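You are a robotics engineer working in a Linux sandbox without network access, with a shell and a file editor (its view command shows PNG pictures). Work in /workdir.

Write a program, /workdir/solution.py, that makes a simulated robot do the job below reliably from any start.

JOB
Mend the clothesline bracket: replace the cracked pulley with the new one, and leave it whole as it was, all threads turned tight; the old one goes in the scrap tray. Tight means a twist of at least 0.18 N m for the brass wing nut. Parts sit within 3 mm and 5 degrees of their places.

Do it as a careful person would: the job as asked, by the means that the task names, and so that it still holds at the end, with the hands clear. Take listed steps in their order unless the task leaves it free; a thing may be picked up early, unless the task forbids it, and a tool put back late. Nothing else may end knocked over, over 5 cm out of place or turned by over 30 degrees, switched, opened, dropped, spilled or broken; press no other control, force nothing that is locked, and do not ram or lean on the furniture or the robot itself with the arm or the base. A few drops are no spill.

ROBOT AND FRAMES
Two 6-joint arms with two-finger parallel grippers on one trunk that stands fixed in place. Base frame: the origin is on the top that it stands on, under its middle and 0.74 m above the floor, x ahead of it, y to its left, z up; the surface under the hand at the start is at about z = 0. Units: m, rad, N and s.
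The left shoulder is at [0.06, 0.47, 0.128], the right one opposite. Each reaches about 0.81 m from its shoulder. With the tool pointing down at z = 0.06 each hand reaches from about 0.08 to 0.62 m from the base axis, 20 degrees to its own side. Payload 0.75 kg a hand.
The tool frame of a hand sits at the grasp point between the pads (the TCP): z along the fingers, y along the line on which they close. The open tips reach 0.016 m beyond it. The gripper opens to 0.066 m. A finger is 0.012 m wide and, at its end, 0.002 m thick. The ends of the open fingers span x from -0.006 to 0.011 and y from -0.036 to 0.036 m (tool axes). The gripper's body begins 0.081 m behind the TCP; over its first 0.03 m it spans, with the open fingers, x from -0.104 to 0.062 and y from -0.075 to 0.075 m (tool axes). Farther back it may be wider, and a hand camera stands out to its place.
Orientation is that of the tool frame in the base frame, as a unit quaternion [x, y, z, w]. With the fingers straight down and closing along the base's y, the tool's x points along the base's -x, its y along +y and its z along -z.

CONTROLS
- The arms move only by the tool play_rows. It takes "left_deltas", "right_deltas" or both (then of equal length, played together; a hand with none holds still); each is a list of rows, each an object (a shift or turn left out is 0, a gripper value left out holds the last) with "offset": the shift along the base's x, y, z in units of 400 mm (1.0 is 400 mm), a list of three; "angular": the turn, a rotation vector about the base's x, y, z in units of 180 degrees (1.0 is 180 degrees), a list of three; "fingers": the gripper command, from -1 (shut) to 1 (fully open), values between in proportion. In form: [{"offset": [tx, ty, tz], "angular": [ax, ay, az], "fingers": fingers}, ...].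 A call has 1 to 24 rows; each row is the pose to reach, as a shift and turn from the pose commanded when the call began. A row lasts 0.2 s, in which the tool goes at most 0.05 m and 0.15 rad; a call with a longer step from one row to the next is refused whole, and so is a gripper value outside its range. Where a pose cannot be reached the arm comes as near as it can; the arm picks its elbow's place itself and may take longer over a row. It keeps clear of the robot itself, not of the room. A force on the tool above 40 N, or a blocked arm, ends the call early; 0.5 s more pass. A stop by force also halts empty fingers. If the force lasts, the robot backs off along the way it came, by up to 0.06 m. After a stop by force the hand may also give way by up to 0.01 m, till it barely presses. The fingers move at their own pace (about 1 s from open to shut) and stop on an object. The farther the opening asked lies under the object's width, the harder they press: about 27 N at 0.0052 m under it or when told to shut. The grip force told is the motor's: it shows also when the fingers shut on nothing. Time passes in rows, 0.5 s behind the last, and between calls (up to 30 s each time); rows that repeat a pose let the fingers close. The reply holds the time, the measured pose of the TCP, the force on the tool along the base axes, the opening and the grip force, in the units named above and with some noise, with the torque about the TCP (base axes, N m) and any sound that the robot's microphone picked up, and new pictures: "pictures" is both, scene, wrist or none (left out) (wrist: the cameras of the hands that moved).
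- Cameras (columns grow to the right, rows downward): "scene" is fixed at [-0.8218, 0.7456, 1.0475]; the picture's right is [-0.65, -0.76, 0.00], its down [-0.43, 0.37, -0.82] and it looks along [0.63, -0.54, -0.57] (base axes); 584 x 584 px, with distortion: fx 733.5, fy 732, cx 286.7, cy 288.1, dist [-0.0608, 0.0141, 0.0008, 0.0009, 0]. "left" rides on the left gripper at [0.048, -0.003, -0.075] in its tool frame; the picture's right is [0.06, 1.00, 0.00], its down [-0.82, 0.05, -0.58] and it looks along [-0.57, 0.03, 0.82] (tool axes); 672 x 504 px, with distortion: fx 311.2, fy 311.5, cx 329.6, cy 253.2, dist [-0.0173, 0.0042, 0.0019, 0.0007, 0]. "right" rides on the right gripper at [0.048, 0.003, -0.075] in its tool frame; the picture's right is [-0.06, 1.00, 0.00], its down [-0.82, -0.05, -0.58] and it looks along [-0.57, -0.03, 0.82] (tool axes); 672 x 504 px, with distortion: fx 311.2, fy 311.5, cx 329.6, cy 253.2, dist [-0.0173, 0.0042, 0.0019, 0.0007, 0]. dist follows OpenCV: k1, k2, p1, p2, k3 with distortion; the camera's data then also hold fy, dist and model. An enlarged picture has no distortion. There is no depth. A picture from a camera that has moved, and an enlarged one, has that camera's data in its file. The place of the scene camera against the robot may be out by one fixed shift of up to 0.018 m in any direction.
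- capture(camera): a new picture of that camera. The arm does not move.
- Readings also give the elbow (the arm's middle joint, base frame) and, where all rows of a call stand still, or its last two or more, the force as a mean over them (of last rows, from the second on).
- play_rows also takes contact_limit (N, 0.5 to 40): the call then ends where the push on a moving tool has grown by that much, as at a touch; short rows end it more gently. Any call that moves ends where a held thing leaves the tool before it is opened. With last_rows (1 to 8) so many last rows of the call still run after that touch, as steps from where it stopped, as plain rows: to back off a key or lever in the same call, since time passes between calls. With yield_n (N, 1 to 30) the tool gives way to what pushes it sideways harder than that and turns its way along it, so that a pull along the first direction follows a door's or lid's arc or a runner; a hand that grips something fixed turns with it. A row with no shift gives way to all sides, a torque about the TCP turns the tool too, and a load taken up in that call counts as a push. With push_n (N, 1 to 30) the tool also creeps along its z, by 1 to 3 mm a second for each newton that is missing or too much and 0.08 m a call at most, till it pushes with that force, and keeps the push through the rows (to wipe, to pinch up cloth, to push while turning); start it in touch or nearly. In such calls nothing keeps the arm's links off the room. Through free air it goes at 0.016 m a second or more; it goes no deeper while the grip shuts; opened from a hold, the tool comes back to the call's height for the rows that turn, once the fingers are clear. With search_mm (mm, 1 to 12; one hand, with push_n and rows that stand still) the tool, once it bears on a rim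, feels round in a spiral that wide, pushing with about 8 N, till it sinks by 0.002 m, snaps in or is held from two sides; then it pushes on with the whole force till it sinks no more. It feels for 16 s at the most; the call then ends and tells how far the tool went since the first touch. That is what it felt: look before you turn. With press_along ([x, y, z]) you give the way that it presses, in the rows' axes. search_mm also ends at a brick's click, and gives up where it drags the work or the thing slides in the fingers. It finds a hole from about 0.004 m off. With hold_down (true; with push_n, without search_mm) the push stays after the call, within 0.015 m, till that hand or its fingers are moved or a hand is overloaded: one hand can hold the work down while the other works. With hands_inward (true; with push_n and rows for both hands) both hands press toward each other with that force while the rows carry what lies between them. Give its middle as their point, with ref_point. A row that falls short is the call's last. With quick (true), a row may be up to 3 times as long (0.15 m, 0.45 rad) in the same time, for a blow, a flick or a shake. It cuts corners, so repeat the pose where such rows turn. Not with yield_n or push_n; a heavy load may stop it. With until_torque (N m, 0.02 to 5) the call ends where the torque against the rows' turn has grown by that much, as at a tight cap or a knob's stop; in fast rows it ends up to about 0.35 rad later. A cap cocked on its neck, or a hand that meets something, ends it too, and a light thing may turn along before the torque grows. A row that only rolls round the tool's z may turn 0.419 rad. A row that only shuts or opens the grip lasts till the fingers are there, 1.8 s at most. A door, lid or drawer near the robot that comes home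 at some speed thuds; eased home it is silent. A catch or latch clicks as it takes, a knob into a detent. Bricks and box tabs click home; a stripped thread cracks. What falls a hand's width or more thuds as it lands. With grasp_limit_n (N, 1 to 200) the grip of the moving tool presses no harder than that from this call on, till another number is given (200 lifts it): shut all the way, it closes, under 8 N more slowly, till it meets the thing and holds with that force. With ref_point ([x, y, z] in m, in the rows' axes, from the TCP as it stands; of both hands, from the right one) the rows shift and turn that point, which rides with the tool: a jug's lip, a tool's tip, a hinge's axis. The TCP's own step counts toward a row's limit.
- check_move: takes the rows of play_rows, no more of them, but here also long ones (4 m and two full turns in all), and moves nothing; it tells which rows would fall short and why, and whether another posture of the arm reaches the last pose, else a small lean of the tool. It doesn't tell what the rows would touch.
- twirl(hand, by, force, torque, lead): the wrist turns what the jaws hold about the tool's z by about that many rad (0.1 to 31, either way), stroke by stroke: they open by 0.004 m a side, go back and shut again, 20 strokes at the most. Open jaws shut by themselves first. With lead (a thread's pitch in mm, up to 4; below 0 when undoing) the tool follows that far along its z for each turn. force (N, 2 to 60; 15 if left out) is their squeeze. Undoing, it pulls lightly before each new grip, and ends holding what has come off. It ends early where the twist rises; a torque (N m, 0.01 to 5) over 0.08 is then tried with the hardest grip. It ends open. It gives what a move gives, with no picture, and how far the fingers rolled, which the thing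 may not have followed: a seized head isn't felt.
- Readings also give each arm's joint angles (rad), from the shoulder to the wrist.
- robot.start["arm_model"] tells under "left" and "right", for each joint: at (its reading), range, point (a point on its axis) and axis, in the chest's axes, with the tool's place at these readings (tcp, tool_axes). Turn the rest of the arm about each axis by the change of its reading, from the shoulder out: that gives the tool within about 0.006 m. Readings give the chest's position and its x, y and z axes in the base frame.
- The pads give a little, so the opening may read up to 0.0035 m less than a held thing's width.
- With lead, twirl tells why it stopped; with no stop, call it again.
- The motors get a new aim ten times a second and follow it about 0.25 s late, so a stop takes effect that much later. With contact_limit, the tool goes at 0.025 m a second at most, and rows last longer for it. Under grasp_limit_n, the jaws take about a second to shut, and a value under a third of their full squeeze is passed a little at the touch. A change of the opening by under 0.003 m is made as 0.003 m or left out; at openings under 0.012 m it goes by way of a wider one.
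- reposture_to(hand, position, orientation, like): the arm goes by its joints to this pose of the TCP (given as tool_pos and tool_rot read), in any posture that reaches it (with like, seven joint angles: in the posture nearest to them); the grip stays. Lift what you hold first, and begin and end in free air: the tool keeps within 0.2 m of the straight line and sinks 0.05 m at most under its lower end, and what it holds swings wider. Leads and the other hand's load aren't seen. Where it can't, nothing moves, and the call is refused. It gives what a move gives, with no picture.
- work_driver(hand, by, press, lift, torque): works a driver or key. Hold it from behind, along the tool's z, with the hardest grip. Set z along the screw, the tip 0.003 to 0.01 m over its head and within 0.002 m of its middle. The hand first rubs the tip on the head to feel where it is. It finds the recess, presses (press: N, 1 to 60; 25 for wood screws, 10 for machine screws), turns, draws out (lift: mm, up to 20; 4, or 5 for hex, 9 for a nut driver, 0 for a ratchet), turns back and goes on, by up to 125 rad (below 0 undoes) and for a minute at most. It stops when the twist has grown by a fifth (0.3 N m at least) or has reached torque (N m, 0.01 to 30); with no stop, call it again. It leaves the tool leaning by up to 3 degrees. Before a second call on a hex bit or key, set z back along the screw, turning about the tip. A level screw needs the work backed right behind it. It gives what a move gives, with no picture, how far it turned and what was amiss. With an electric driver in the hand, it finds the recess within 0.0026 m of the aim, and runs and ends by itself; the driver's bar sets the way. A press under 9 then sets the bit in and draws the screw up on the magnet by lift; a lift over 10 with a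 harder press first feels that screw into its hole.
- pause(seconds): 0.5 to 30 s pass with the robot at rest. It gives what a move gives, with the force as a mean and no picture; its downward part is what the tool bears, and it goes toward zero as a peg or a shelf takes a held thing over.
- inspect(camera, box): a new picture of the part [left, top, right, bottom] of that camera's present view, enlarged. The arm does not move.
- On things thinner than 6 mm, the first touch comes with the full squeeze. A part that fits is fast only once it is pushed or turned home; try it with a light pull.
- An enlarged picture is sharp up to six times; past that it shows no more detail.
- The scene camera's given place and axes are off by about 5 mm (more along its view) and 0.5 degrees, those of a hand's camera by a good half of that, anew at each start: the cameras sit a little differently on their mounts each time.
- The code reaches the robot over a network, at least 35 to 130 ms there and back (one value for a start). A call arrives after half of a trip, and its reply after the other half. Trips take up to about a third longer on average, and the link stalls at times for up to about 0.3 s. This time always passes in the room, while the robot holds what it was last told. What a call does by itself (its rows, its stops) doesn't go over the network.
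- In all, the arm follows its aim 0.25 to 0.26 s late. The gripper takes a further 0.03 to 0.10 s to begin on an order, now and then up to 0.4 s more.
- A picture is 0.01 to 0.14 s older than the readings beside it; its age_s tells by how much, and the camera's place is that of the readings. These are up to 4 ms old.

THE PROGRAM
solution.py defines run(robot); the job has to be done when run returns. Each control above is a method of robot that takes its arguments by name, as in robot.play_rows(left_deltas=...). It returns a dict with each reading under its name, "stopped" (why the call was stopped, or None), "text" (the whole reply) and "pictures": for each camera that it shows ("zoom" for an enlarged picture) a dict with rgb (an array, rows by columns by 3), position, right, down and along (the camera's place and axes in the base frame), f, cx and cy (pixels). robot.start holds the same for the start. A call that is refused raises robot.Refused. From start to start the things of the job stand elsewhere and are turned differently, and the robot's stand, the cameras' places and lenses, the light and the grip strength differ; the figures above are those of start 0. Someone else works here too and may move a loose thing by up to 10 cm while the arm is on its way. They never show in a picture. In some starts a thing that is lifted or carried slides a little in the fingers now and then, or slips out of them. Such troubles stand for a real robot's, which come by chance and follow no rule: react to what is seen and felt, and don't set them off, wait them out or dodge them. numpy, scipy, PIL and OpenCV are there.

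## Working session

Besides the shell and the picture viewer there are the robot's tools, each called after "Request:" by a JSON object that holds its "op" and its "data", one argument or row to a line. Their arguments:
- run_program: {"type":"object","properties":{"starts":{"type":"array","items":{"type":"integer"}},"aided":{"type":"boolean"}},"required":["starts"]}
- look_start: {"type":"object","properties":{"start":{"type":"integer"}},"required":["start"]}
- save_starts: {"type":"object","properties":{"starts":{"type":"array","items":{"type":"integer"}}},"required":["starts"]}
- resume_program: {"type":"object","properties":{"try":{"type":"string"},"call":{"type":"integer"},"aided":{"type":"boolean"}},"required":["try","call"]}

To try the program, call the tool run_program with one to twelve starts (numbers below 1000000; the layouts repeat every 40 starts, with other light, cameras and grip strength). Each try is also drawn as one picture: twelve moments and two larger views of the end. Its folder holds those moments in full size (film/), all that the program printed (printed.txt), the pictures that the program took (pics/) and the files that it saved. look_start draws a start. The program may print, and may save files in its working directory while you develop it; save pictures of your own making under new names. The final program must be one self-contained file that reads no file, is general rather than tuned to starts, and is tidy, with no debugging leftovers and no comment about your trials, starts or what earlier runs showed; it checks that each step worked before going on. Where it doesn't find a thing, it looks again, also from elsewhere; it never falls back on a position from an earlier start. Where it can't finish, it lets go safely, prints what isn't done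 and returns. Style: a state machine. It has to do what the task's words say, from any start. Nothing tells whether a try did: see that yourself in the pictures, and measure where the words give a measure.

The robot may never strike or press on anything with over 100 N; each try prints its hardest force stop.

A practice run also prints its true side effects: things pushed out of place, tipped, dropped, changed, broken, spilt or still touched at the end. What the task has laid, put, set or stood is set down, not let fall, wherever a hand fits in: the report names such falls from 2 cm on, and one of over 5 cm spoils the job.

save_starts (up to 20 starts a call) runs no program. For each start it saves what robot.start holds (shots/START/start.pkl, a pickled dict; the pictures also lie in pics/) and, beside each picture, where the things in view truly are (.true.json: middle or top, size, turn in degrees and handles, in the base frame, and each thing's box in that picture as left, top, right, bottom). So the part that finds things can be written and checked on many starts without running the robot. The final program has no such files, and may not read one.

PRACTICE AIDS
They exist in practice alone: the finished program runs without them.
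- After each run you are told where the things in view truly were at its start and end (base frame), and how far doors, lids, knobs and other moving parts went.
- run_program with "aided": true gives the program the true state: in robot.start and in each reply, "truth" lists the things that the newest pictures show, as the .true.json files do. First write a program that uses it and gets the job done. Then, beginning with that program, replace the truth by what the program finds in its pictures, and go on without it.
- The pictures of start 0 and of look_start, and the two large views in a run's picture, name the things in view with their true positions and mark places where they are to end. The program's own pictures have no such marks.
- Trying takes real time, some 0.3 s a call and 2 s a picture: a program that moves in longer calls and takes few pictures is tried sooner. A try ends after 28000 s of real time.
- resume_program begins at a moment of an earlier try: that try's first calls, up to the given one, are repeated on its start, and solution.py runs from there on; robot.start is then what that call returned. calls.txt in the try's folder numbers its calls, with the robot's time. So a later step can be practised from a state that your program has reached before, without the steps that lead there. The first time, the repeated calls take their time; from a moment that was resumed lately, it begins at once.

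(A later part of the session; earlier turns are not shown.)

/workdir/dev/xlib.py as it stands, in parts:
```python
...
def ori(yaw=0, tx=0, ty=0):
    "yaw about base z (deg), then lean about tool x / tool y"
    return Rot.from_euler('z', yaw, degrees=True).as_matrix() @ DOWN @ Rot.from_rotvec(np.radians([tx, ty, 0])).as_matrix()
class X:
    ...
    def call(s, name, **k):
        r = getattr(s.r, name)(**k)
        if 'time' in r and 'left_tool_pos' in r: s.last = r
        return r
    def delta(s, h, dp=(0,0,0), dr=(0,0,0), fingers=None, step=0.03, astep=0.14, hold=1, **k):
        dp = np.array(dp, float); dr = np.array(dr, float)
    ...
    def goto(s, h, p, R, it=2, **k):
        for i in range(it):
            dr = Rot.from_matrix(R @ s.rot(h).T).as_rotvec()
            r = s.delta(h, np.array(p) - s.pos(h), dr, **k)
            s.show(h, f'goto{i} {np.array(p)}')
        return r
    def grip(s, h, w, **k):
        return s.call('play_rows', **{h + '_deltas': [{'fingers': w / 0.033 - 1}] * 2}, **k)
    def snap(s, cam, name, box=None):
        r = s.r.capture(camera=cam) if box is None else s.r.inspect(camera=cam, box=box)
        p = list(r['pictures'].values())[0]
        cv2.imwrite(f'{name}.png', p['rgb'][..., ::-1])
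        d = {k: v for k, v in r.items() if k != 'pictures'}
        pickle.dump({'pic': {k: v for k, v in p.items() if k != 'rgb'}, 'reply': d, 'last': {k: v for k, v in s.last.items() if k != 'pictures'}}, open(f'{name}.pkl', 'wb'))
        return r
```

```bash
cd /workdir; ls runs/003_start0 runs/003_start0/pics; cut -c1-260 runs/003_start0/printed.txt | head -130
```

```text
runs/003_start0:
a0.pkl
a0.png
a1.pkl
a1.png
a1z.pkl
a1z.png
a2.pkl
a2.png
a3.pkl
a3.png
a4.pkl
a4.png
a5.pkl
a5.png
a6.pkl
a6.png
a7.pkl
a7.png
calls.txt
film
film.png
pics
printed.txt
solution.py

runs/003_start0/pics:
000_left.json
000_left.png
000_right.json
000_right.png
000_scene.json
000_scene.png
004_right.json
004_right.png
009_right.json
009_right.png
010_zoom.json
010_zoom.png
015_right.json
015_right.png
019_right.json
019_right.png
022_right.json
022_right.png
068_right.json
068_right.png
070_right.json
070_right.png
075_right.json
075_right.png
goto0 [ 0.195 -0.195  0.2  ] t=1.8 p=[ 0.1946 -0.1956  0.2015] r=[-0.46 -0.11 -0.34] F=[4.3, 4.9, 2.6] T=[-0.05, 0.11, 0.03] w=0.066 g=0.0 stop=None
goto1 [ 0.195 -0.195  0.2  ] t=2.8 p=[ 0.1945 -0.1955  0.2001] r=[ 0.23 -0.23 -0.34] F=[3.8, 5.1, 2.0] T=[-0.06, -0.02, -0.08] w=0.066 g=0.0 stop=None
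goto2 [ 0.195 -0.195  0.2  ] t=3.8 p=[ 0.1937 -0.1952  0.2001] r=[ 0.34 -0.11  0.57] F=[0.7, 0.8, -0.8] T=[0.02, -0.1, -0.05] w=0.066 g=0.1 stop=None
time: 3.8
left_tool_pos: [0.286, 0.0401, 0.256]
left_tool_rot: [0.004, 1.0, 0.01, -0.006]
left_force: [0.5, -0.7, 0.6]
left_torque: [0.07, 0.02, -0.03]
left_width: 0.066
left_grip_force: 0.0
left_joint angles: [1.087, 0.555, 0.0, 0.663, 0.002, 1.948, 1.079]
left_elbow: [0.1571, 0.2851, 0.352]
right_tool_pos: [0.1937, -0.1952, 0.2001]
right_tool_rot: [-0.005, 1.0, 0.003, 0.001]
right_force: [0.7, 0.8, -0.8]
right_torque: [0.02, -0.1, -0.05]
right_width: 0.066
right_grip_force: 0.1
right_joint angles: [1.117, -0.175, 0.0, 1.859, 0.002, 1.452, 1.107]
right_elbow: [0.063, -0.4641, 0.4338]
right joints allow a turn about the tool's z of: [1.92, -4.014]
chest position: [0.0001, 0.0001, 0.1282]
chest axes: [[1.0, 0.0, 0.0], [0.0, 1.0, 0.0], [0.0, 0.0, 1.0]]
taken
dict_keys(['stopped', 'text', 'taken', 'truth', 'pictures'])
goto0 [ 0.195 -0.195  0.14 ] t=5.4 p=[ 0.1957 -0.193   0.1432] r=[ 0.46 -0.23  0.57] F=[-0.2, 0.7, 2.7] T=[-0.1, 0.03, -0.02] w=0.066 g=0.1 stop=None
goto1 [ 0.195 -0.195  0.14 ] t=6.4 p=[ 0.1948 -0.1955  0.1397] r=[0.   0.   0.23] F=[0.6, 1.4, 2.2] T=[-0.07, 0.04, 0.06] w=0.066 g=0.1 stop=None
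goto2 [ 0.195 -0.195  0.14 ] t=7.4 p=[ 0.1948 -0.1957  0.1392] r=[-0.11  0.11 -0.34] F=[-1.8, -0.7, 1.6] T=[-0.06, 0.06, 0.08] w=0.066 g=0.1 stop=None
2.50 times; it has an f, cx and cy of its own
{'position': array([ 0.1465, -0.1918,  0.2136]), 'right': array([ 0.0648,  0.9979, -0.0027]), 'down': array([ 0.8172, -0.0514,  0.574 ]), 'along': array([ 0.5727, -0.0394, -0.8188]), 'f': 777.1, 'cx': 335.3, 'cy': 513.4, 'age_s': 0.09, 'rgb': (506, 672, 3)}
goto0 [ 0.195 -0.195  0.14 ] t=10.9 p=[ 0.1938 -0.198   0.1374] r=[ 0.13  1.53 89.35] F=[-3.3, -3.4, -1.4] T=[0.01, -0.07, -0.05] w=0.066 g=0.1 stop=None
goto1 [ 0.195 -0.195  0.14 ] t=11.9 p=[ 0.1967 -0.1965  0.1374] r=[-0.13  0.51 89.84] F=[-0.3, -1.0, -1.3] T=[-0.05, 0.07, -0.13] w=0.066 g=0.0 stop=None
goto2 [ 0.195 -0.195  0.14 ] t=13.0 p=[ 0.1961 -0.1955  0.1379] r=[-0.13  0.38 90.  ] F=[2.0, -1.5, -2.9] T=[0.05, -0.05, -0.01] w=0.066 g=0.1 stop=None
goto0 [ 0.195 -0.105  0.14 ] t=14.8 p=[ 0.1946 -0.1049  0.1438] r=[ 0.13 -0.64 90.32] F=[-1.9, -6.4, -2.8] T=[0.06, -0.01, 0.05] w=0.066 g=0.0 stop=None
goto1 [ 0.195 -0.105  0.14 ] t=16.0 p=[ 0.1956 -0.1039  0.1407] r=[ 0.   -0.51 90.16] F=[-1.7, -4.9, -0.1] T=[0.0, -0.02, 0.09] w=0.066 g=0.0 stop=None
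goto0 [ 0.195 -0.105  0.14 ] t=19.4 p=[ 0.1951 -0.1052  0.1387] r=[-1.6  -0.57  0.  ] F=[-1.1, -4.5, -1.9] T=[0.07, 0.04, 0.07] w=0.066 g=0.0 stop=None
goto1 [ 0.195 -0.105  0.14 ] t=20.4 p=[ 0.1931 -0.1001  0.1386] r=[-0.11  0.11  0.  ] F=[2.2, 5.7, 0.8] T=[-0.06, -0.01, -0.05] w=0.066 g=0.1 stop=None
[0.001, 0, 0] t=21.6 p=[ 0.1936 -0.1004  0.1386] r=[-0.11  0.11  0.  ] F=[1.4, 5.3, 0.5] T=[-0.09, -0.03, -0.09] w=0.066 g=0.1 stop=None
[0.001, 0, 0] t=22.6 p=[ 0.1943 -0.1007  0.1386] r=[-0.11  0.11  0.  ] F=[0.9, 5.0, 0.3] T=[-0.04, -0.03, -0.07] w=0.066 g=0.0 stop=None
[0.001, 0, 0] t=23.6 p=[ 0.195  -0.1012  0.1385] r=[-0.11  0.11  0.  ] F=[0.1, 2.4, 0.4] T=[-0.06, -0.04, -0.1] w=0.066 g=0.0 stop=None
[0.001, 0, 0] t=24.6 p=[ 0.1963 -0.1016  0.1386] r=[-0.11  0.11  0.  ] F=[0.3, 1.7, 0.3] T=[-0.05, -0.01, -0.12] w=0.066 g=0.1 stop=None
[0.001, 0, 0] t=25.6 p=[ 0.1976 -0.102   0.1388] r=[-0.11  0.11  0.  ] F=[-0.8, 1.0, 0.0] T=[0.01, -0.02, -0.03] w=0.066 g=0.1 stop=None
[-0.001, 0, 0] t=26.6 p=[ 0.1977 -0.102   0.1388] r=[-0.11  0.11  0.  ] F=[0.1, 3.0, 0.3] T=[-0.06, -0.03, -0.05] w=0.066 g=0.0 stop=None
[-0.001, 0, 0] t=27.7 p=[ 0.1976 -0.1021  0.1388] r=[-0.11  0.11  0.  ] F=[0.1, 1.6, 0.0] T=[-0.03, -0.03, 0.01] w=0.066 g=0.1 stop=None
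[-0.001, 0, 0] t=28.7 p=[ 0.1976 -0.1021  0.1388] r=[-0.11  0.11  0.  ] F=[1.9, 2.8, 0.1] T=[-0.04, -0.03, 0.09] w=0.066 g=0.0 stop=None
[-0.001, 0, 0] t=29.7 p=[ 0.1974 -0.1025  0.1379] r=[0.   0.11 0.  ] F=[3.2, 5.7, 0.8] T=[-0.07, 0.0, 0.06] w=0.066 g=0.0 stop=None
[-0.001, 0, 0] t=30.7 p=[ 0.197  -0.1025  0.1378] r=[0.   0.11 0.  ] F=[2.4, 3.2, 0.6] T=[-0.01, 0.01, 0.06] w=0.066 g=0.1 stop=None
[-0.001, 0, 0] t=31.8 p=[ 0.1961 -0.1018  0.1378] r=[0.   0.11 0.  ] F=[2.3, 2.7, 0.7] T=[0.0, 0.02, 0.13] w=0.066 g=0.1 stop=None
[0, 0.001, 0] t=32.8 p=[ 0.1954 -0.1017  0.138 ] r=[0.   0.11 0.  ] F=[0.7, 0.5, -1.6] T=[0.01, -0.04, 0.05] w=0.066 g=0.0 stop=None
[0, 0.001, 0] t=33.8 p=[ 0.1953 -0.1017  0.138 ] r=[0.   0.11 0.  ] F=[1.6, 1.6, -0.5] T=[0.02, -0.05, 0.1] w=0.066 g=0.1 stop=None
[0, 0.001, 0] t=34.8 p=[ 0.1945 -0.1016  0.1381] r=[0.   0.11 0.  ] F=[0.2, -1.4, -0.6] T=[0.06, -0.05, 0.09] w=0.066 g=0.1 stop=None
[0, 0.001, 0] t=35.8 p=[ 0.1944 -0.1016  0.1382] r=[-0.11  0.11  0.  ] F=[-0.9, -4.4, -0.9] T=[0.05, -0.04, 0.1] w=0.066 g=0.1 stop=None
[0, 0.001, 0] t=36.8 p=[ 0.1948 -0.1006  0.1394] r=[0.   0.11 0.  ] F=[-1.8, -6.7, -2.2] T=[0.07, -0.05, 0.08] w=0.066 g=0.1 stop=None
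[0, -0.001, 0] t=37.9 p=[ 0.1948 -0.1005  0.1395] r=[0.   0.11 0.  ] F=[-0.4, -3.3, -1.1] T=[0.02, -0.03, 0.07] w=0.066 g=0.2 stop=None
[0, -0.001, 0] t=38.9 p=[ 0.1948 -0.1001  0.1395] r=[0.11 0.11 0.  ] F=[0.5, 0.3, -0.1] T=[-0.07, 0.03, 0.03] w=0.066 g=0.0 stop=None
[0, -0.001, 0] t=39.9 p=[ 0.1951 -0.0999  0.1394] r=[0.23 0.   0.  ] F=[1.2, 1.9, 2.0] T=[-0.05, 0.01, 0.06] w=0.066 g=0.2 stop=None
[0, -0.001, 0] t=40.9 p=[ 0.195  -0.1     0.1394] r=[0.11 0.11 0.  ] F=[2.0, 4.2, 1.3] T=[0.0, -0.01, 0.02] w=0.066 g=0.2 stop=None
[0, -0.001, 0] t=41.9 p=[ 0.1949 -0.1004  0.139 ] r=[0.11 0.11 0.  ] F=[1.3, 5.1, 1.3] T=[-0.02, -0.01, 0.02] w=0.066 g=0.0 stop=None
[0, -0.001, 0] t=42.9 p=[ 0.1943 -0.1015  0.1372] r=[-0.11  0.11  0.  ] F=[2.8, 5.7, 1.1] T=[-0.1, 0.02, -0.01] w=0.066 g=0.0 stop=None
[0, 0, 0.001] t=43.9 p=[ 0.1942 -0.1017  0.137 ] r=[-0.11  0.23  0.  ] F=[2.0, 6.4, 0.3] T=[0.03, -0.02, -0.02] w=0.066 g=0.1 stop=None
[0, 0, 0.001] t=45.0 p=[ 0.1938 -0.1022  0.1371] r=[-0.23  0.23  0.  ] F=[1.3, 2.9, -0.5] T=[0.05, -0.02, -0.02] w=0.066 g=0.0 stop=None
[0, 0, 0.001] t=46.0 p=[ 0.1935 -0.1035  0.1376] r=[-0.46  0.34  0.  ] F=[0.9, 5.1, -1.2] T=[0.08, -0.04, -0.01] w=0.066 g=0.1 stop=None
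[0, 0, 0.001] t=47.0 p=[ 0.1934 -0.1038  0.1377] r=[-0.57  0.34  0.  ] F=[0.9, 2.3, -1.4] T=[0.06, -0.04, 0.01] w=0.066 g=0.2 stop=None
[0, 0, 0.001] t=48.0 p=[ 0.1933 -0.1045  0.1377] r=[-0.8   0.46  0.  ] F=[0.5, 2.8, -1.7] T=[0.04, -0.01, -0.03] w=0.066 g=0.1 stop=None
[0, 0, 0.001] t=49.0 p=[ 0.1927 -0.1052  0.138 ] r=[-1.03  0.46  0.  ] F=[0.3, 0.6, -3.8] T=[0.04, -0.05, 0.01] w=0.066 g=0.1 stop=None
[0, 0, -0.001] t=50.0 p=[ 0.1927 -0.1051  0.1383] r=[-0.92  0.46  0.  ] F=[0.3, 1.8, -2.9] T=[-0.04, -0.02, 0.01] w=0.066 g=0.0 stop=None
[0, 0, -0.001] t=51.0 p=[ 0.1929 -0.1047  0.1385] r=[-0.8   0.34  0.  ] F=[0.9, 2.5, -1.2] T=[-0.11, 0.04, 0.05] w=0.066 g=0.0 stop=None
[0, 0, -0.001] t=52.1 p=[ 0.1933 -0.1041  0.1389] r=[-0.57  0.23  0.  ] F=[0.9, 2.8, -1.8] T=[-0.06, 0.05, -0.01] w=0.066 g=0.1 stop=None
[0, 0, -0.001] t=53.1 p=[ 0.1937 -0.1029  0.1388] r=[-0.34  0.23  0.  ] F=[2.3, 4.3, 0.7] T=[-0.11, 0.0, -0.02] w=0.066 g=0.1 stop=None
[0, 0, -0.001] t=54.1 p=[ 0.1939 -0.1024  0.1388] r=[-0.11  0.23  0.  ] F=[2.3, 4.7, 0.7] T=[-0.11, 0.06, 0.05] w=0.066 g=0.1 stop=None
[0, 0, -0.001] t=55.1 p=[ 0.1938 -0.102   0.1388] r=[0.11 0.11 0.  ] F=[2.5, 5.1, 1.5] T=[-0.07, 0.03, 0.05] w=0.066 g=0.0 stop=None
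[0, 0, -0.001] t=56.1 p=[ 0.1939 -0.1018  0.1385] r=[0.11 0.11 0.  ] F=[1.4, 4.8, 0.6] T=[-0.08, 0.0, -0.02] w=0.066 g=0.1 stop=None
[0, 0, -0.001] t=57.1 p=[ 0.1939 -0.1026  0.1373] r=[0.   0.11 0.  ] F=[2.0, 5.4, 1.7] T=[-0.09, 0.03, 0.01] w=0.066 g=0.0 stop=None
 t=58.9 p=[ 0.1936 -0.1027  0.1369] r=[ 0.11  0.23 -0.11] F=[1.0, 3.0, 0.4] T=[0.05, -0.03, -0.03] w=0.0 g=19.4 stop=None
 t=60.5 p=[ 0.1935 -0.1025  0.136 ] r=[ 0.23  0.11 -0.11] F=[2.5, 4.6, 1.1] T=[-0.05, 0.02, -0.02] w=0.02 g=0.1 stop=None
goto0 [ 0.16  -0.195  0.15 ] t=64.8 p=[ 0.1638 -0.1941  0.1544] r=[  0.12 -25.29   0.35] F=[1.4, 4.3, 1.2] T=[0.03, 0.08, 0.13] w=0.0656 g=0.0 stop=None
goto1 [ 0.16  -0.195  0.15 ] t=65.8 p=[ 0.1593 -0.1959  0.1515] r=[ -0.12 -25.18   0.35] F=[0.9, 2.5, 2.0] T=[0.02, -0.04, 0.13] w=0.0656 g=0.1 stop=None
{'stopped': None, 'text': 'right hand would fall short: row 1 (row 1: the arm is stretched; short by 0.101 m and 0.0 rad; no clear posture reaches the last pose from here)', 'right hand would fall short': 'row 1 (row 1: the arm is stretched; short by 0.101 m a
```

```bash
cd /workdir; cat > dev/mont.py <<'EOF'
import sys, cv2, numpy as np
# usage: mont.py out cols scale files...
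out, cols, sc = sys.argv[1], int(sys.argv[2]), float(sys.argv[3])
ims = []
for f in sys.argv[4:]:
    im = cv2.imread(f)
    if im is None: continue
    k = min(672 / im.shape[1], 504 / im.shape[0]) * sc
    im = cv2.resize(im, None, fx=k, fy=k, interpolation=cv2.INTER_AREA)
    c = np.zeros((int(504 * sc) + 1, int(672 * sc) + 1, 3), np.uint8); c[:im.shape[0], :im.shape[1]] = im[:c.shape[0], :c.shape[1]]
    cv2.putText(c, '/'.join(f.split('/')[-2:])[-34:], (3, c.shape[0] - 5), 0, 0.45, (0, 255, 255), 1)
    ims.append(c)
while len(ims) % cols: ims.append(np.zeros_like(ims[0]))
cv2.imwrite(out, np.vstack([np.hstack(ims[i:i + cols]) for i in range(0, len(ims), cols)]))
EOF
R=runs/003_start0; python3 dev/mont.py pics/v.png 3 1 $R/a0.png $R/a1.png $R/a1z.png $R/a2.png $R/a3.png $R/a4.png $R/a5.png $R/a6.png $R/a7.png
```

```text
(no output)
```

View /workdir/pics/v.png

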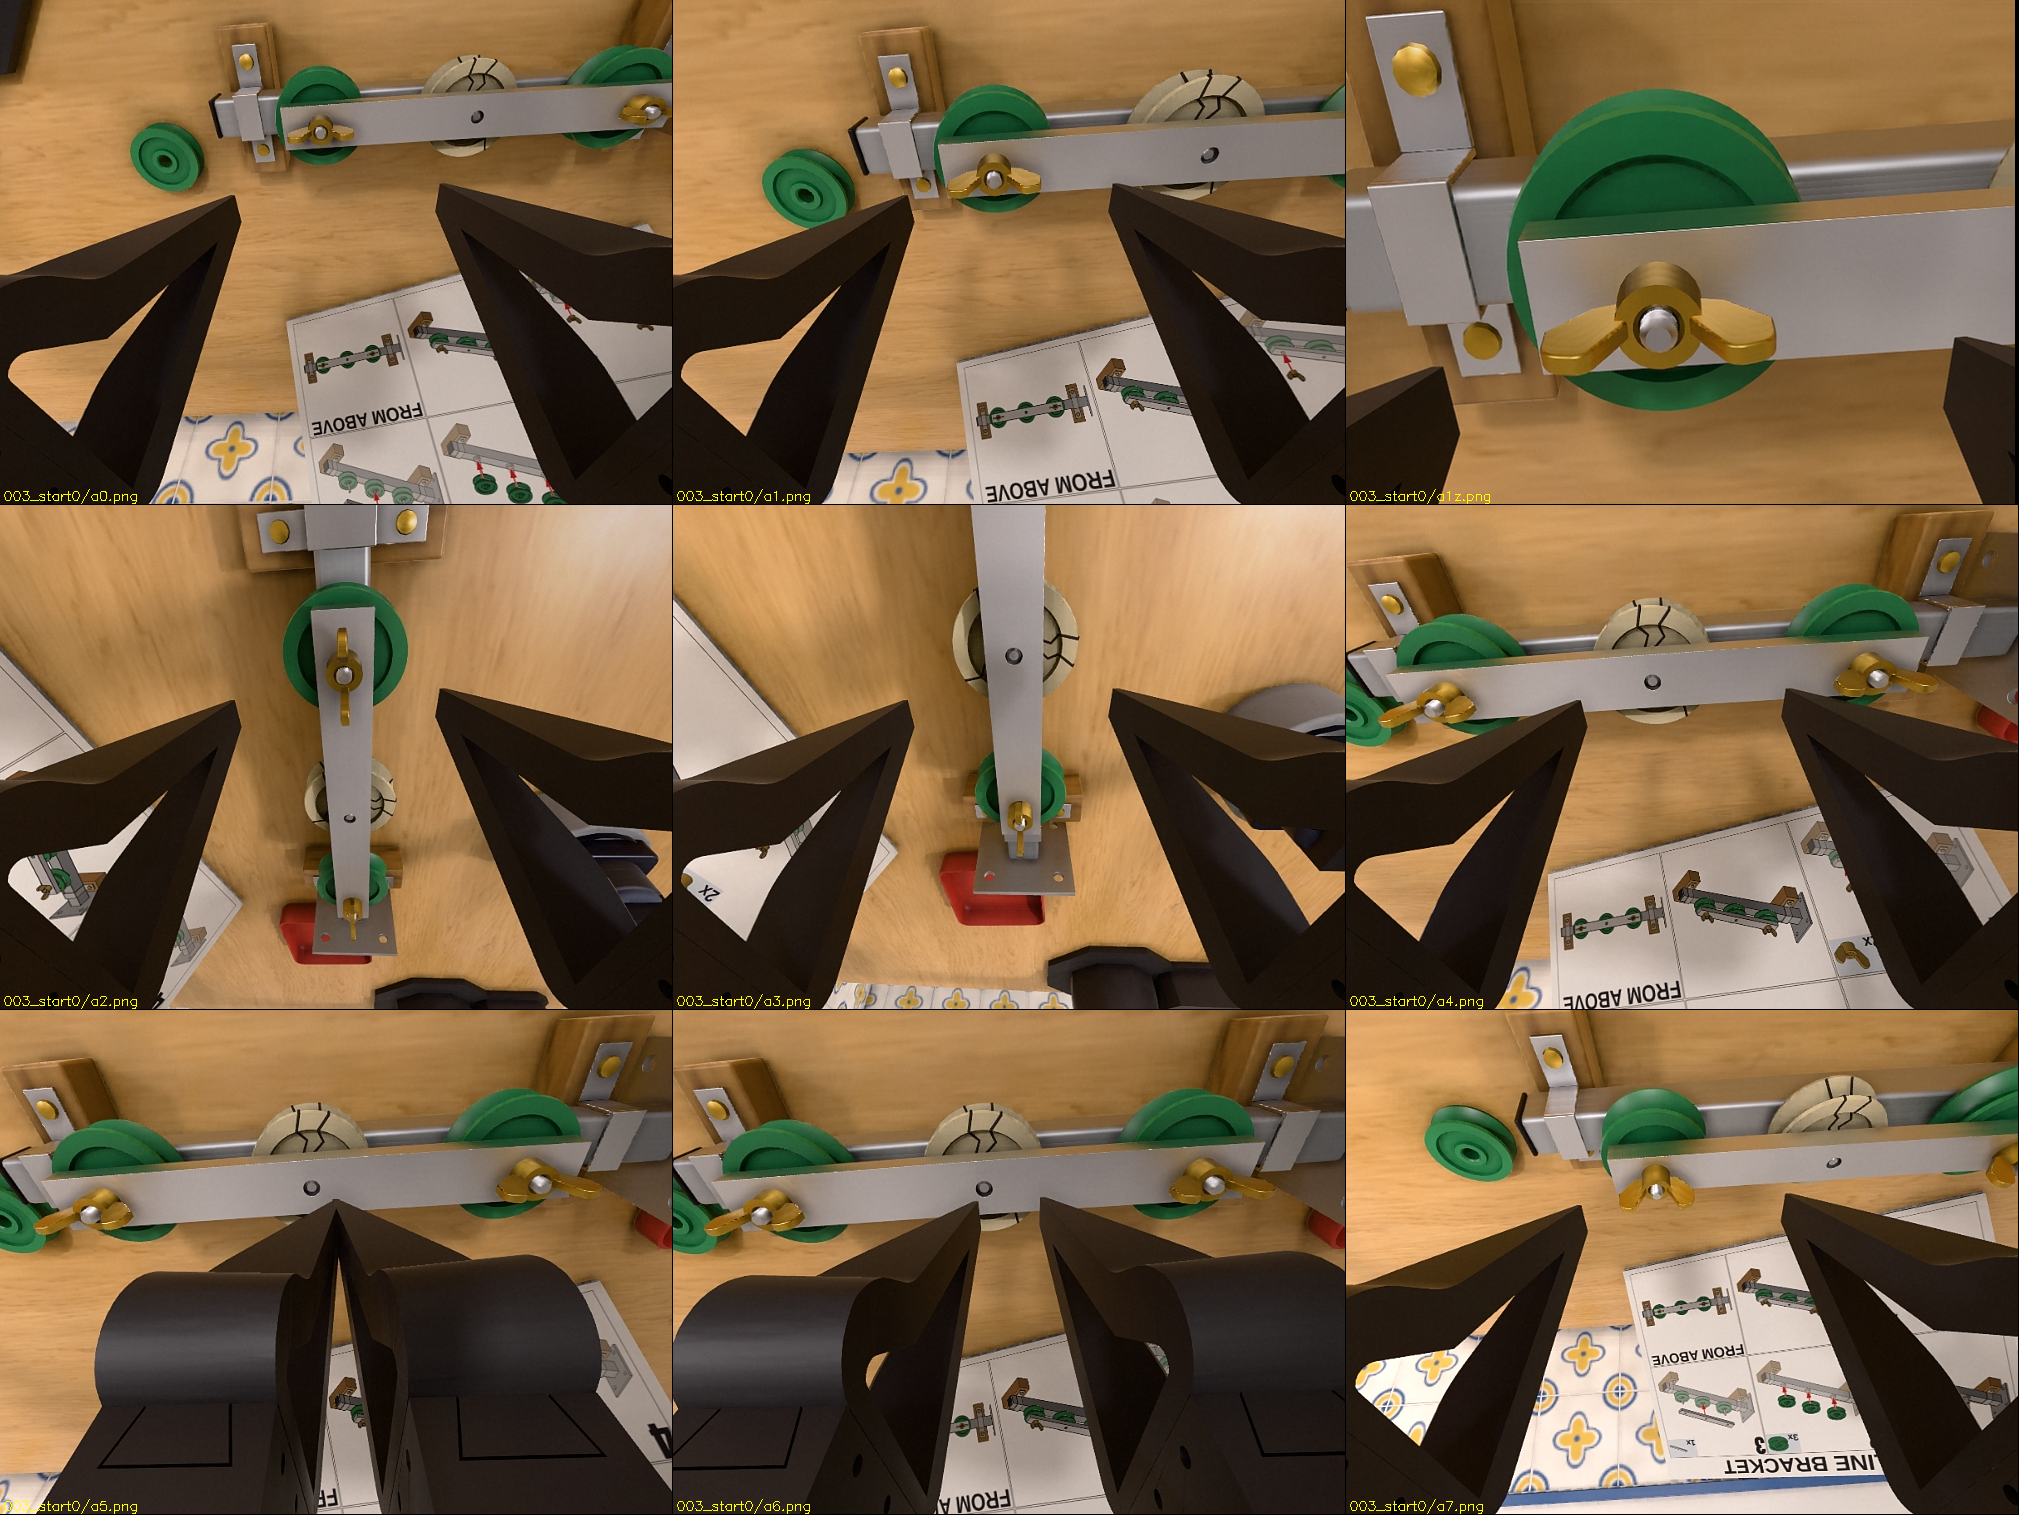

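```bash
cd /workdir; python3 -c "
import pickle, numpy as np
from scipy.spatial.transform import Rotation as Rot
np.set_printoptions(precision=4,suppress=True,linewidth=200)
for i in range(40):
    s=pickle.load(open(f'shots/{i}/start.pkl','rb'))
    o=''
    for h in ('right',):
        p=s['pictures'][h]; R=Rot.from_quat(s[h+'_tool_rot']).as_matrix()
        o+=f\"{R.T@(p['position']-s[h+'_tool_pos'])} {(R.T@p['along']).round(2)} {(R.T@p['right']).round(2)} f{p['f']} {p['cx']} {p['cy']} {p['rgb'].shape[:2]}\"
    p=s['pictures']['scene']
    print(i,o,'| sc',p['f'],p['rgb'].shape[:2],'L',np.round(s['left_tool_pos'],2),'R',np.round(s['right_tool_pos'],2), np.round(s['left_tool_rot'][0],2), np.round(s['right_tool_rot'][0],2), s['right_width'])
"; python3 dev/mont.py pics/v.png 4 0.6 shots/{1,2,3,4,5,6,13,25,32,22,30,36}/pics/000_right.png
```

```text
0 [ 0.0482  0.0033 -0.0741] [-0.57 -0.03  0.82] [-0.06  1.    0.  ] f311.2 329.6 253.2 (504, 672) | sc 733.5 (584, 584) L [0.29 0.04 0.26] R [ 0.3  -0.19  0.26] 0.0 -0.0 0.066
1 [ 0.0468  0.0033 -0.0738] [-0.58 -0.03  0.82] [-0.06  1.    0.  ] f311.2 329.6 253.2 (504, 672) | sc 644.5 (584, 584) L [0.34 0.1  0.26] R [ 0.29 -0.2   0.29] 0.0 -0.0 0.0661
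2 [ 0.0482  0.0036 -0.0746] [-0.57 -0.04  0.82] [-0.06  1.    0.  ] f311.2 329.6 253.2 (504, 672) | sc 647.5 (584, 584) L [0.29 0.03 0.26] R [ 0.29 -0.2   0.29] 0.0 -0.0 0.066
3 [ 0.0465  0.0023 -0.0737] [-0.57 -0.04  0.82] [-0.06  1.    0.  ] f311.2 329.6 253.2 (504, 672) | sc 602.2 (584, 584) L [0.32 0.14 0.26] R [ 0.31 -0.16  0.26] 0.0 -0.0 0.066
4 [ 0.0476  0.002  -0.0741] [-0.57 -0.03  0.82] [-0.06  1.   -0.  ] f311.2 329.6 253.2 (504, 672) | sc 629.1 (584, 584) L [0.33 0.13 0.26] R [ 0.3  -0.18  0.26] 0.0 -0.0 0.0661
5 [ 0.0479  0.0036 -0.0742] [-0.57 -0.03  0.82] [-0.06  1.    0.  ] f311.2 329.6 253.2 (504, 672) | sc 627.0 (584, 584) L [0.29 0.04 0.26] R [ 0.3  -0.19  0.26] 0.0 -0.0 0.0659
6 [ 0.0481  0.0036 -0.0741] [-0.57 -0.03  0.82] [-0.06  1.   -0.  ] f311.2 329.6 253.2 (504, 672) | sc 557.8 (584, 584) L [0.34 0.09 0.26] R [ 0.37 -0.3   0.26] 0.0 -0.0 0.066
7 [ 0.0463  0.0029 -0.0739] [-0.57 -0.03  0.82] [-0.06  1.    0.  ] f311.2 329.6 253.2 (504, 672) | sc 581.0 (584, 584) L [0.29 0.05 0.28] R [ 0.3  -0.18  0.26] 0.0 -0.0 0.066
8 [ 0.0462  0.0032 -0.0736] [-0.57 -0.03  0.82] [-0.06  1.   -0.  ] f311.2 329.6 253.2 (504, 672) | sc 708.5 (584, 584) L [0.34 0.1  0.26] R [ 0.31 -0.17  0.3 ] 0.0 -0.0 0.066
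9 [ 0.0487  0.0037 -0.0739] [-0.57 -0.04  0.82] [-0.06  1.    0.  ] f311.2 329.6 253.2 (504, 672) | sc 632.5 (584, 584) L [0.28 0.08 0.29] R [ 0.39 -0.31  0.26] 0.0 -0.0 0.0659
10 [ 0.0465  0.0018 -0.0738] [-0.57 -0.04  0.82] [-0.06  1.    0.  ] f311.2 329.6 253.2 (504, 672) | sc 733.5 (584, 584) L [0.29 0.04 0.26] R [ 0.34 -0.24  0.26] 0.0 -0.0 0.066
11 [ 0.0475  0.004  -0.074 ] [-0.57 -0.03  0.82] [-0.06  1.    0.  ] f311.2 329.6 253.2 (504, 672) | sc 633.0 (584, 584) L [0.34 0.1  0.26] R [ 0.3  -0.19  0.26] 0.0 -0.0 0.0661
12 [ 0.0468  0.0029 -0.0743] [-0.57 -0.03  0.82] [-0.06  1.   -0.  ] f311.2 329.6 253.2 (504, 672) | sc 620.9 (584, 584) L [0.33 0.13 0.26] R [ 0.34 -0.24  0.26] 0.0 -0.0 0.0659
13 [ 0.0475  0.0044 -0.0739] [-0.57 -0.03  0.82] [-0.06  1.    0.  ] f311.2 329.6 253.2 (504, 672) | sc 729.9 (584, 584) L [0.34 0.36 0.26] R [ 0.3  -0.47  0.32] 0.0 0.0 0.0661
14 [ 0.0479  0.0042 -0.0739] [-0.57 -0.03  0.82] [-0.06  1.   -0.  ] f311.2 329.6 253.2 (504, 672) | sc 641.2 (584, 584) L [0.34 0.08 0.26] R [ 0.31 -0.18  0.26] 0.0 -0.0 0.066
15 [ 0.0483  0.0024 -0.0742] [-0.57 -0.03  0.82] [-0.06  1.   -0.  ] f311.2 329.6 253.2 (504, 672) | sc 555.8 (584, 584) L [0.28 0.22 0.31] R [ 0.35 -0.07  0.26] 0.0 -0.0 0.0661
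16 [ 0.0466  0.0029 -0.0742] [-0.57 -0.03  0.82] [-0.06  1.   -0.  ] f311.2 329.6 253.2 (504, 672) | sc 653.9 (584, 584) L [0.34 0.09 0.26] R [ 0.29 -0.21  0.29] 0.0 -0.0 0.0659
17 [ 0.0487  0.0021 -0.0737] [-0.57 -0.04  0.82] [-0.06  1.    0.  ] f311.2 329.6 253.2 (504, 672) | sc 542.6 (584, 584) L [0.34 0.1  0.26] R [ 0.3  -0.19  0.26] 0.0 -0.0 0.066
18 [ 0.0468  0.0032 -0.0741] [-0.57 -0.04  0.82] [-0.06  1.    0.  ] f311.2 329.6 253.2 (504, 672) | sc 733.5 (584, 584) L [0.28 0.05 0.28] R [ 0.31 -0.17  0.26] 0.0 -0.0 0.0661
19 [ 0.0474  0.0019 -0.0739] [-0.57 -0.03  0.82] [-0.06  1.   -0.  ] f311.2 329.6 253.2 (504, 672) | sc 652.3 (584, 584) L [0.34 0.09 0.26] R [ 0.3  -0.18  0.26] 0.0 -0.0 0.066
20 [ 0.0468  0.002  -0.0738] [-0.57 -0.03  0.82] [-0.06  1.   -0.  ] f311.2 329.6 253.2 (504, 672) | sc 733.5 (584, 584) L [0.34 0.09 0.26] R [ 0.31 -0.17  0.26] 0.0 -0.0 0.0661
21 [ 0.047   0.0031 -0.0745] [-0.57 -0.03  0.82] [-0.06  1.   -0.  ] f311.2 329.6 253.2 (504, 672) | sc 542.8 (584, 584) L [0.34 0.09 0.26] R [ 0.3  -0.18  0.26] 0.0 -0.0 0.0659
22 [ 0.0468  0.0021 -0.074 ] [-0.57 -0.04  0.82] [-0.06  1.    0.  ] f311.2 329.6 253.2 (504, 672) | sc 638.3 (584, 584) L [0.3  0.19 0.26] R [ 0.28 -0.05  0.29] 0.0 -0.0 0.066
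23 [ 0.0473  0.0016 -0.0743] [-0.57 -0.03  0.82] [-0.06  1.   -0.  ] f311.2 329.6 253.2 (504, 672) | sc 702.4 (584, 584) L [0.31 0.18 0.26] R [ 0.27 -0.09  0.29] 0.0 -0.0 0.066
24 [ 0.0469  0.0036 -0.0737] [-0.57 -0.03  0.82] [-0.06  1.   -0.  ] f311.2 329.6 253.2 (504, 672) | sc 569.6 (584, 584) L [0.31 0.17 0.26] R [ 0.28 -0.09  0.29] 0.0 -0.0 0.0661
25 [ 0.0485  0.004  -0.0739] [-0.57 -0.04  0.82] [-0.06  1.    0.  ] f311.2 329.6 253.2 (504, 672) | sc 717.3 (584, 584) L [0.4  0.47 0.29] R [ 0.29 -0.41  0.3 ] 0.0 0.0 0.0659
26 [ 0.0474  0.002  -0.074 ] [-0.57 -0.04  0.82] [-0.06  1.    0.  ] f311.2 329.6 253.2 (504, 672) | sc 625.8 (584, 584) L [0.35 0.07 0.26] R [ 0.29 -0.2   0.29] 0.0 -0.0 0.0661
27 [ 0.0463  0.0028 -0.0741] [-0.57 -0.04  0.82] [-0.06  1.    0.  ] f311.2 329.6 253.2 (504, 672) | sc 599.9 (584, 584) L [0.34 0.1  0.26] R [ 0.29 -0.2   0.31] 0.0 -0.0 0.066
28 [ 0.0472  0.0041 -0.074 ] [-0.57 -0.04  0.82] [-0.06  1.    0.  ] f311.2 329.6 253.2 (504, 672) | sc 623.8 (584, 584) L [0.35 0.05 0.25] R [ 0.31 -0.17  0.26] 0.0 -0.0 0.0659
29 [ 0.0489  0.0027 -0.0736] [-0.57 -0.04  0.82] [-0.06  1.    0.  ] f311.2 329.6 253.2 (504, 672) | sc 561.7 (584, 584) L [0.34 0.09 0.26] R [ 0.29 -0.2   0.28] 0.0 -0.0 0.0661
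30 [ 0.0467  0.0031 -0.0744] [-0.57 -0.03  0.82] [-0.06  1.   -0.  ] f311.2 329.6 253.2 (504, 672) | sc 733.5 (584, 584) L [0.3  0.18 0.26] R [ 0.26 -0.11  0.29] 0.0 -0.0 0.066
31 [ 0.0484  0.0018 -0.0737] [-0.57 -0.03  0.82] [-0.06  1.   -0.  ] f311.2 329.6 253.2 (504, 672) | sc 551.3 (584, 584) L [0.35 0.06 0.26] R [ 0.29 -0.2   0.3 ] 0.0 -0.0 0.0659
32 [ 0.0479  0.002  -0.0742] [-0.57 -0.04  0.82] [-0.06  1.    0.  ] f311.2 329.6 253.2 (504, 672) | sc 610.8 (584, 584) L [0.29 0.31 0.34] R [ 0.3  -0.47  0.32] 0.0 0.0 0.0659
33 [ 0.0466  0.002  -0.0741] [-0.57 -0.03  0.82] [-0.06  1.   -0.  ] f311.2 329.6 253.2 (504, 672) | sc 576.4 (584, 584) L [0.34 0.09 0.26] R [ 0.31 -0.17  0.26] 0.0 -0.0 0.066
34 [ 0.0475  0.0017 -0.0739] [-0.57 -0.04  0.82] [-0.06  1.    0.  ] f311.2 329.6 253.2 (504, 672) | sc 733.5 (584, 584) L [0.34 0.09 0.26] R [ 0.33 -0.13  0.26] 0.0 -0.0 0.0659
35 [ 0.0463  0.0036 -0.0738] [-0.57 -0.03  0.82] [-0.06  1.    0.  ] f311.2 329.6 253.2 (504, 672) | sc 544.7 (584, 584) L [0.35 0.07 0.26] R [ 0.32 -0.15  0.28] 0.0 -0.0 0.066
36 [ 0.0478  0.0041 -0.0744] [-0.57 -0.04  0.82] [-0.06  1.    0.  ] f311.2 329.6 253.2 (504, 672) | sc 733.5 (584, 584) L [0.34 0.1  0.26] R [ 0.29 -0.2   0.29] 0.0 -0.0 0.066
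37 [ 0.0483  0.0026 -0.0743] [-0.57 -0.03  0.82] [-0.06  1.    0.  ] f311.2 329.6 253.2 (504, 672) | sc 666.2 (584, 584) L [0.33 0.11 0.26] R [ 0.3  -0.19  0.26] 0.0 -0.0 0.0659
38 [ 0.048   0.0018 -0.074 ] [-0.57 -0.03  0.82] [-0.06  1.   -0.  ] f311.2 329.6 253.2 (504, 672) | sc 661.7 (584, 584) L [0.34 0.08 0.26] R [ 0.37 -0.27  0.26] 0.0 -0.0 0.066
39 [ 0.0473  0.0036 -0.0742] [-0.58 -0.03  0.82] [-0.06  1.   -0.  ] f311.2 329.6 253.2 (504, 672) | sc 559.5 (584, 584) L [0.35 0.06 0.26] R [ 0.3  -0.19  0.26] 0.0 -0.0 0.066
```

View /workdir/pics/v.png

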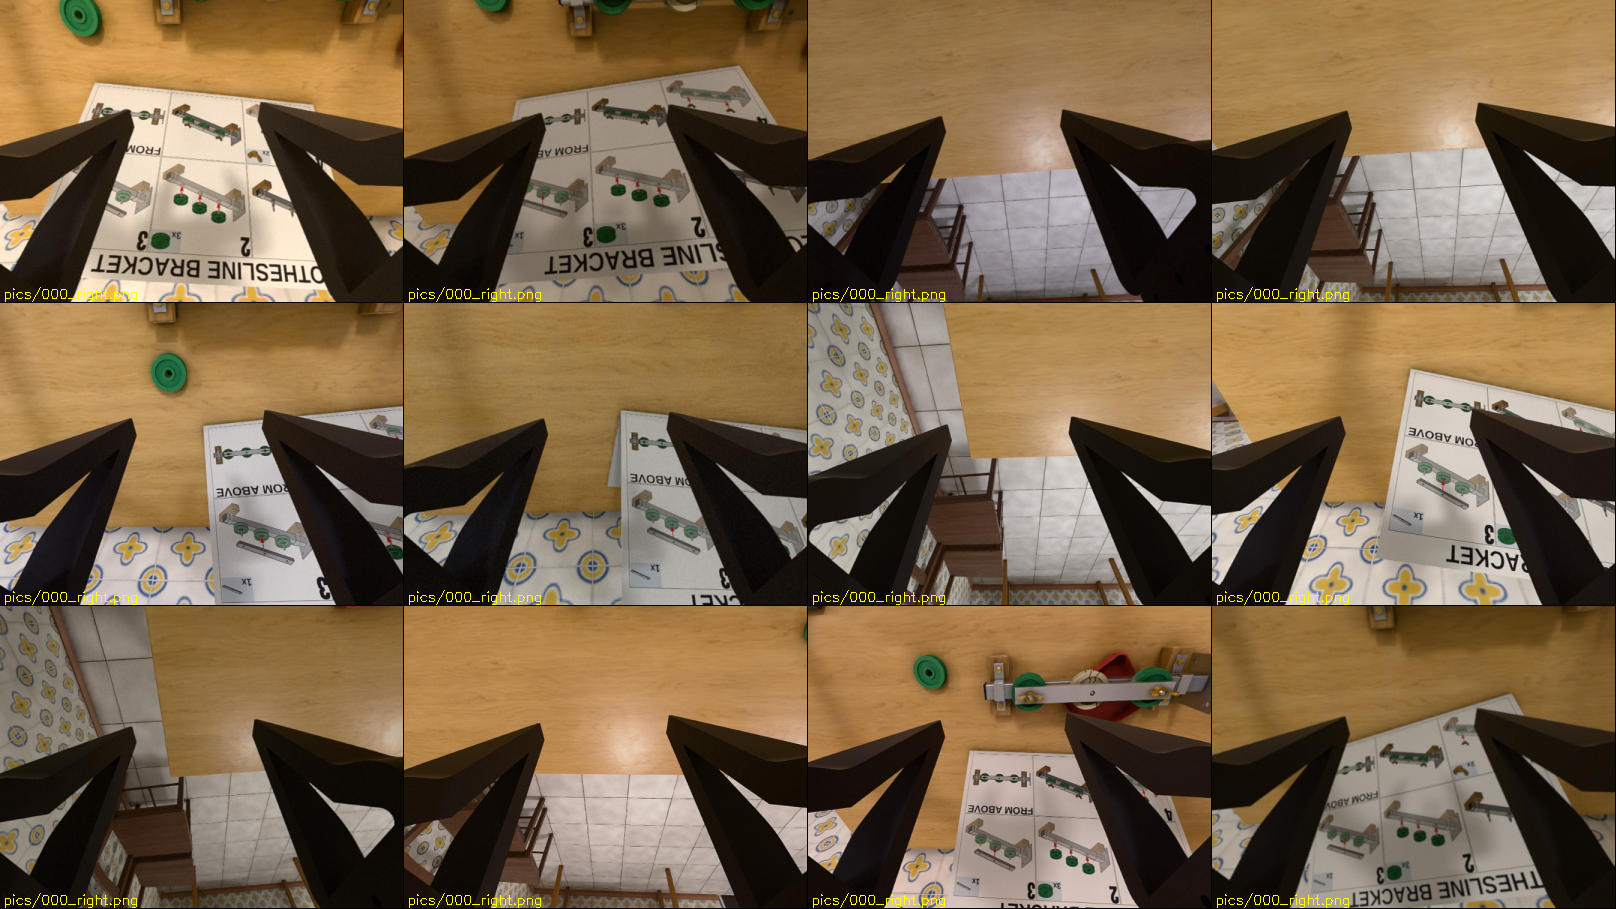

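```bash
cd /workdir/dev && python3 - <<'EOF'
s=open('xlib.py').read()
s=s.replace("""        if 'time' in r and 'left_tool_pos' in r: s.last = r
""","""        if 'time' in r and 'left_tool_pos' in r: s.last = r
        s.log.append((name, k, {a: b for a, b in r.items() if a != 'pictures'}))
""")
s=s.replace("""        cv2.imwrite(f'{name}.png'""","""        s.log.append(('snap', name, None))
        cv2.imwrite(f'{name}.png'""")
s+='''    def save(s):
        pickle.dump({'log': s.log, 'start': {a: b for a, b in s.r.start.items() if a != 'pictures'}}, open('log.pkl', 'wb'))
'''
open('xlib.py','w').write(s)
EOF
cat > e2.py <<'EOF'
def run(robot):
    x = X(robot)
    bar = [t for t in robot.start['truth'] if t['name'] == 'keeper bar'][0]
    c = np.array(bar['centre'])
    rng = np.random.default_rng(1)
    for h, sg in (('left', 1), ('right', -1)):
        x.goto(h, [0.25, sg * 0.40, 0.28], ori(0), it=1)
    for h, sg in (('left', 1), ('right', -1)):
        n = 0
        for w in (0.066, 0.04, 0.014, 0.0):
            x.grip(h, w)
            x.snap(h, f'f_{h}_{int(w*1000)}')
            if w in (0.066, 0.014): x.snap(h, f'fz_{h}_{int(w*1000)}', [200, 110, 470, 312])
        x.grip(h, 0.066)
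        for dy in (0.16, 0.09, 0.0, -0.09):
            p = c + [0, sg * dy, 0]
            if np.hypot(p[0] - 0.06, p[1] - sg * 0.47) > 0.53: continue
            for yaw, z, dx in ((0, 0.24, 0.0), (0, 0.14, 0), (-sg * 45, 0.15, 0.01), (-sg * 90, 0.14, 0), (-sg * 90, 0.2, 0.03), (sg * 60, 0.16, 0)):
                x.goto(h, [p[0] + dx, p[1], z], ori(yaw), it=1)
                x.snap(h, f'b_{h}_{n:02d}'); n += 1
        x.goto(h, [c[0], c[1] + sg * 0.09, 0.15], ori(0), it=1)
        for i in range(14):
            x.delta(h, rng.normal(0, 0.004, 3), rng.normal(0, 0.015, 3))
            x.snap(h, f's_{h}_{i:02d}')
        x.goto(h, [c[0], c[1] + sg * 0.09, 0.25], ori(0), it=1)
        x.goto(h, [0.25, sg * 0.40, 0.28], ori(0), it=1)
    x.save()
EOF
cat xlib.py e2.py > ../solution.py
```

```text
(no output)
```

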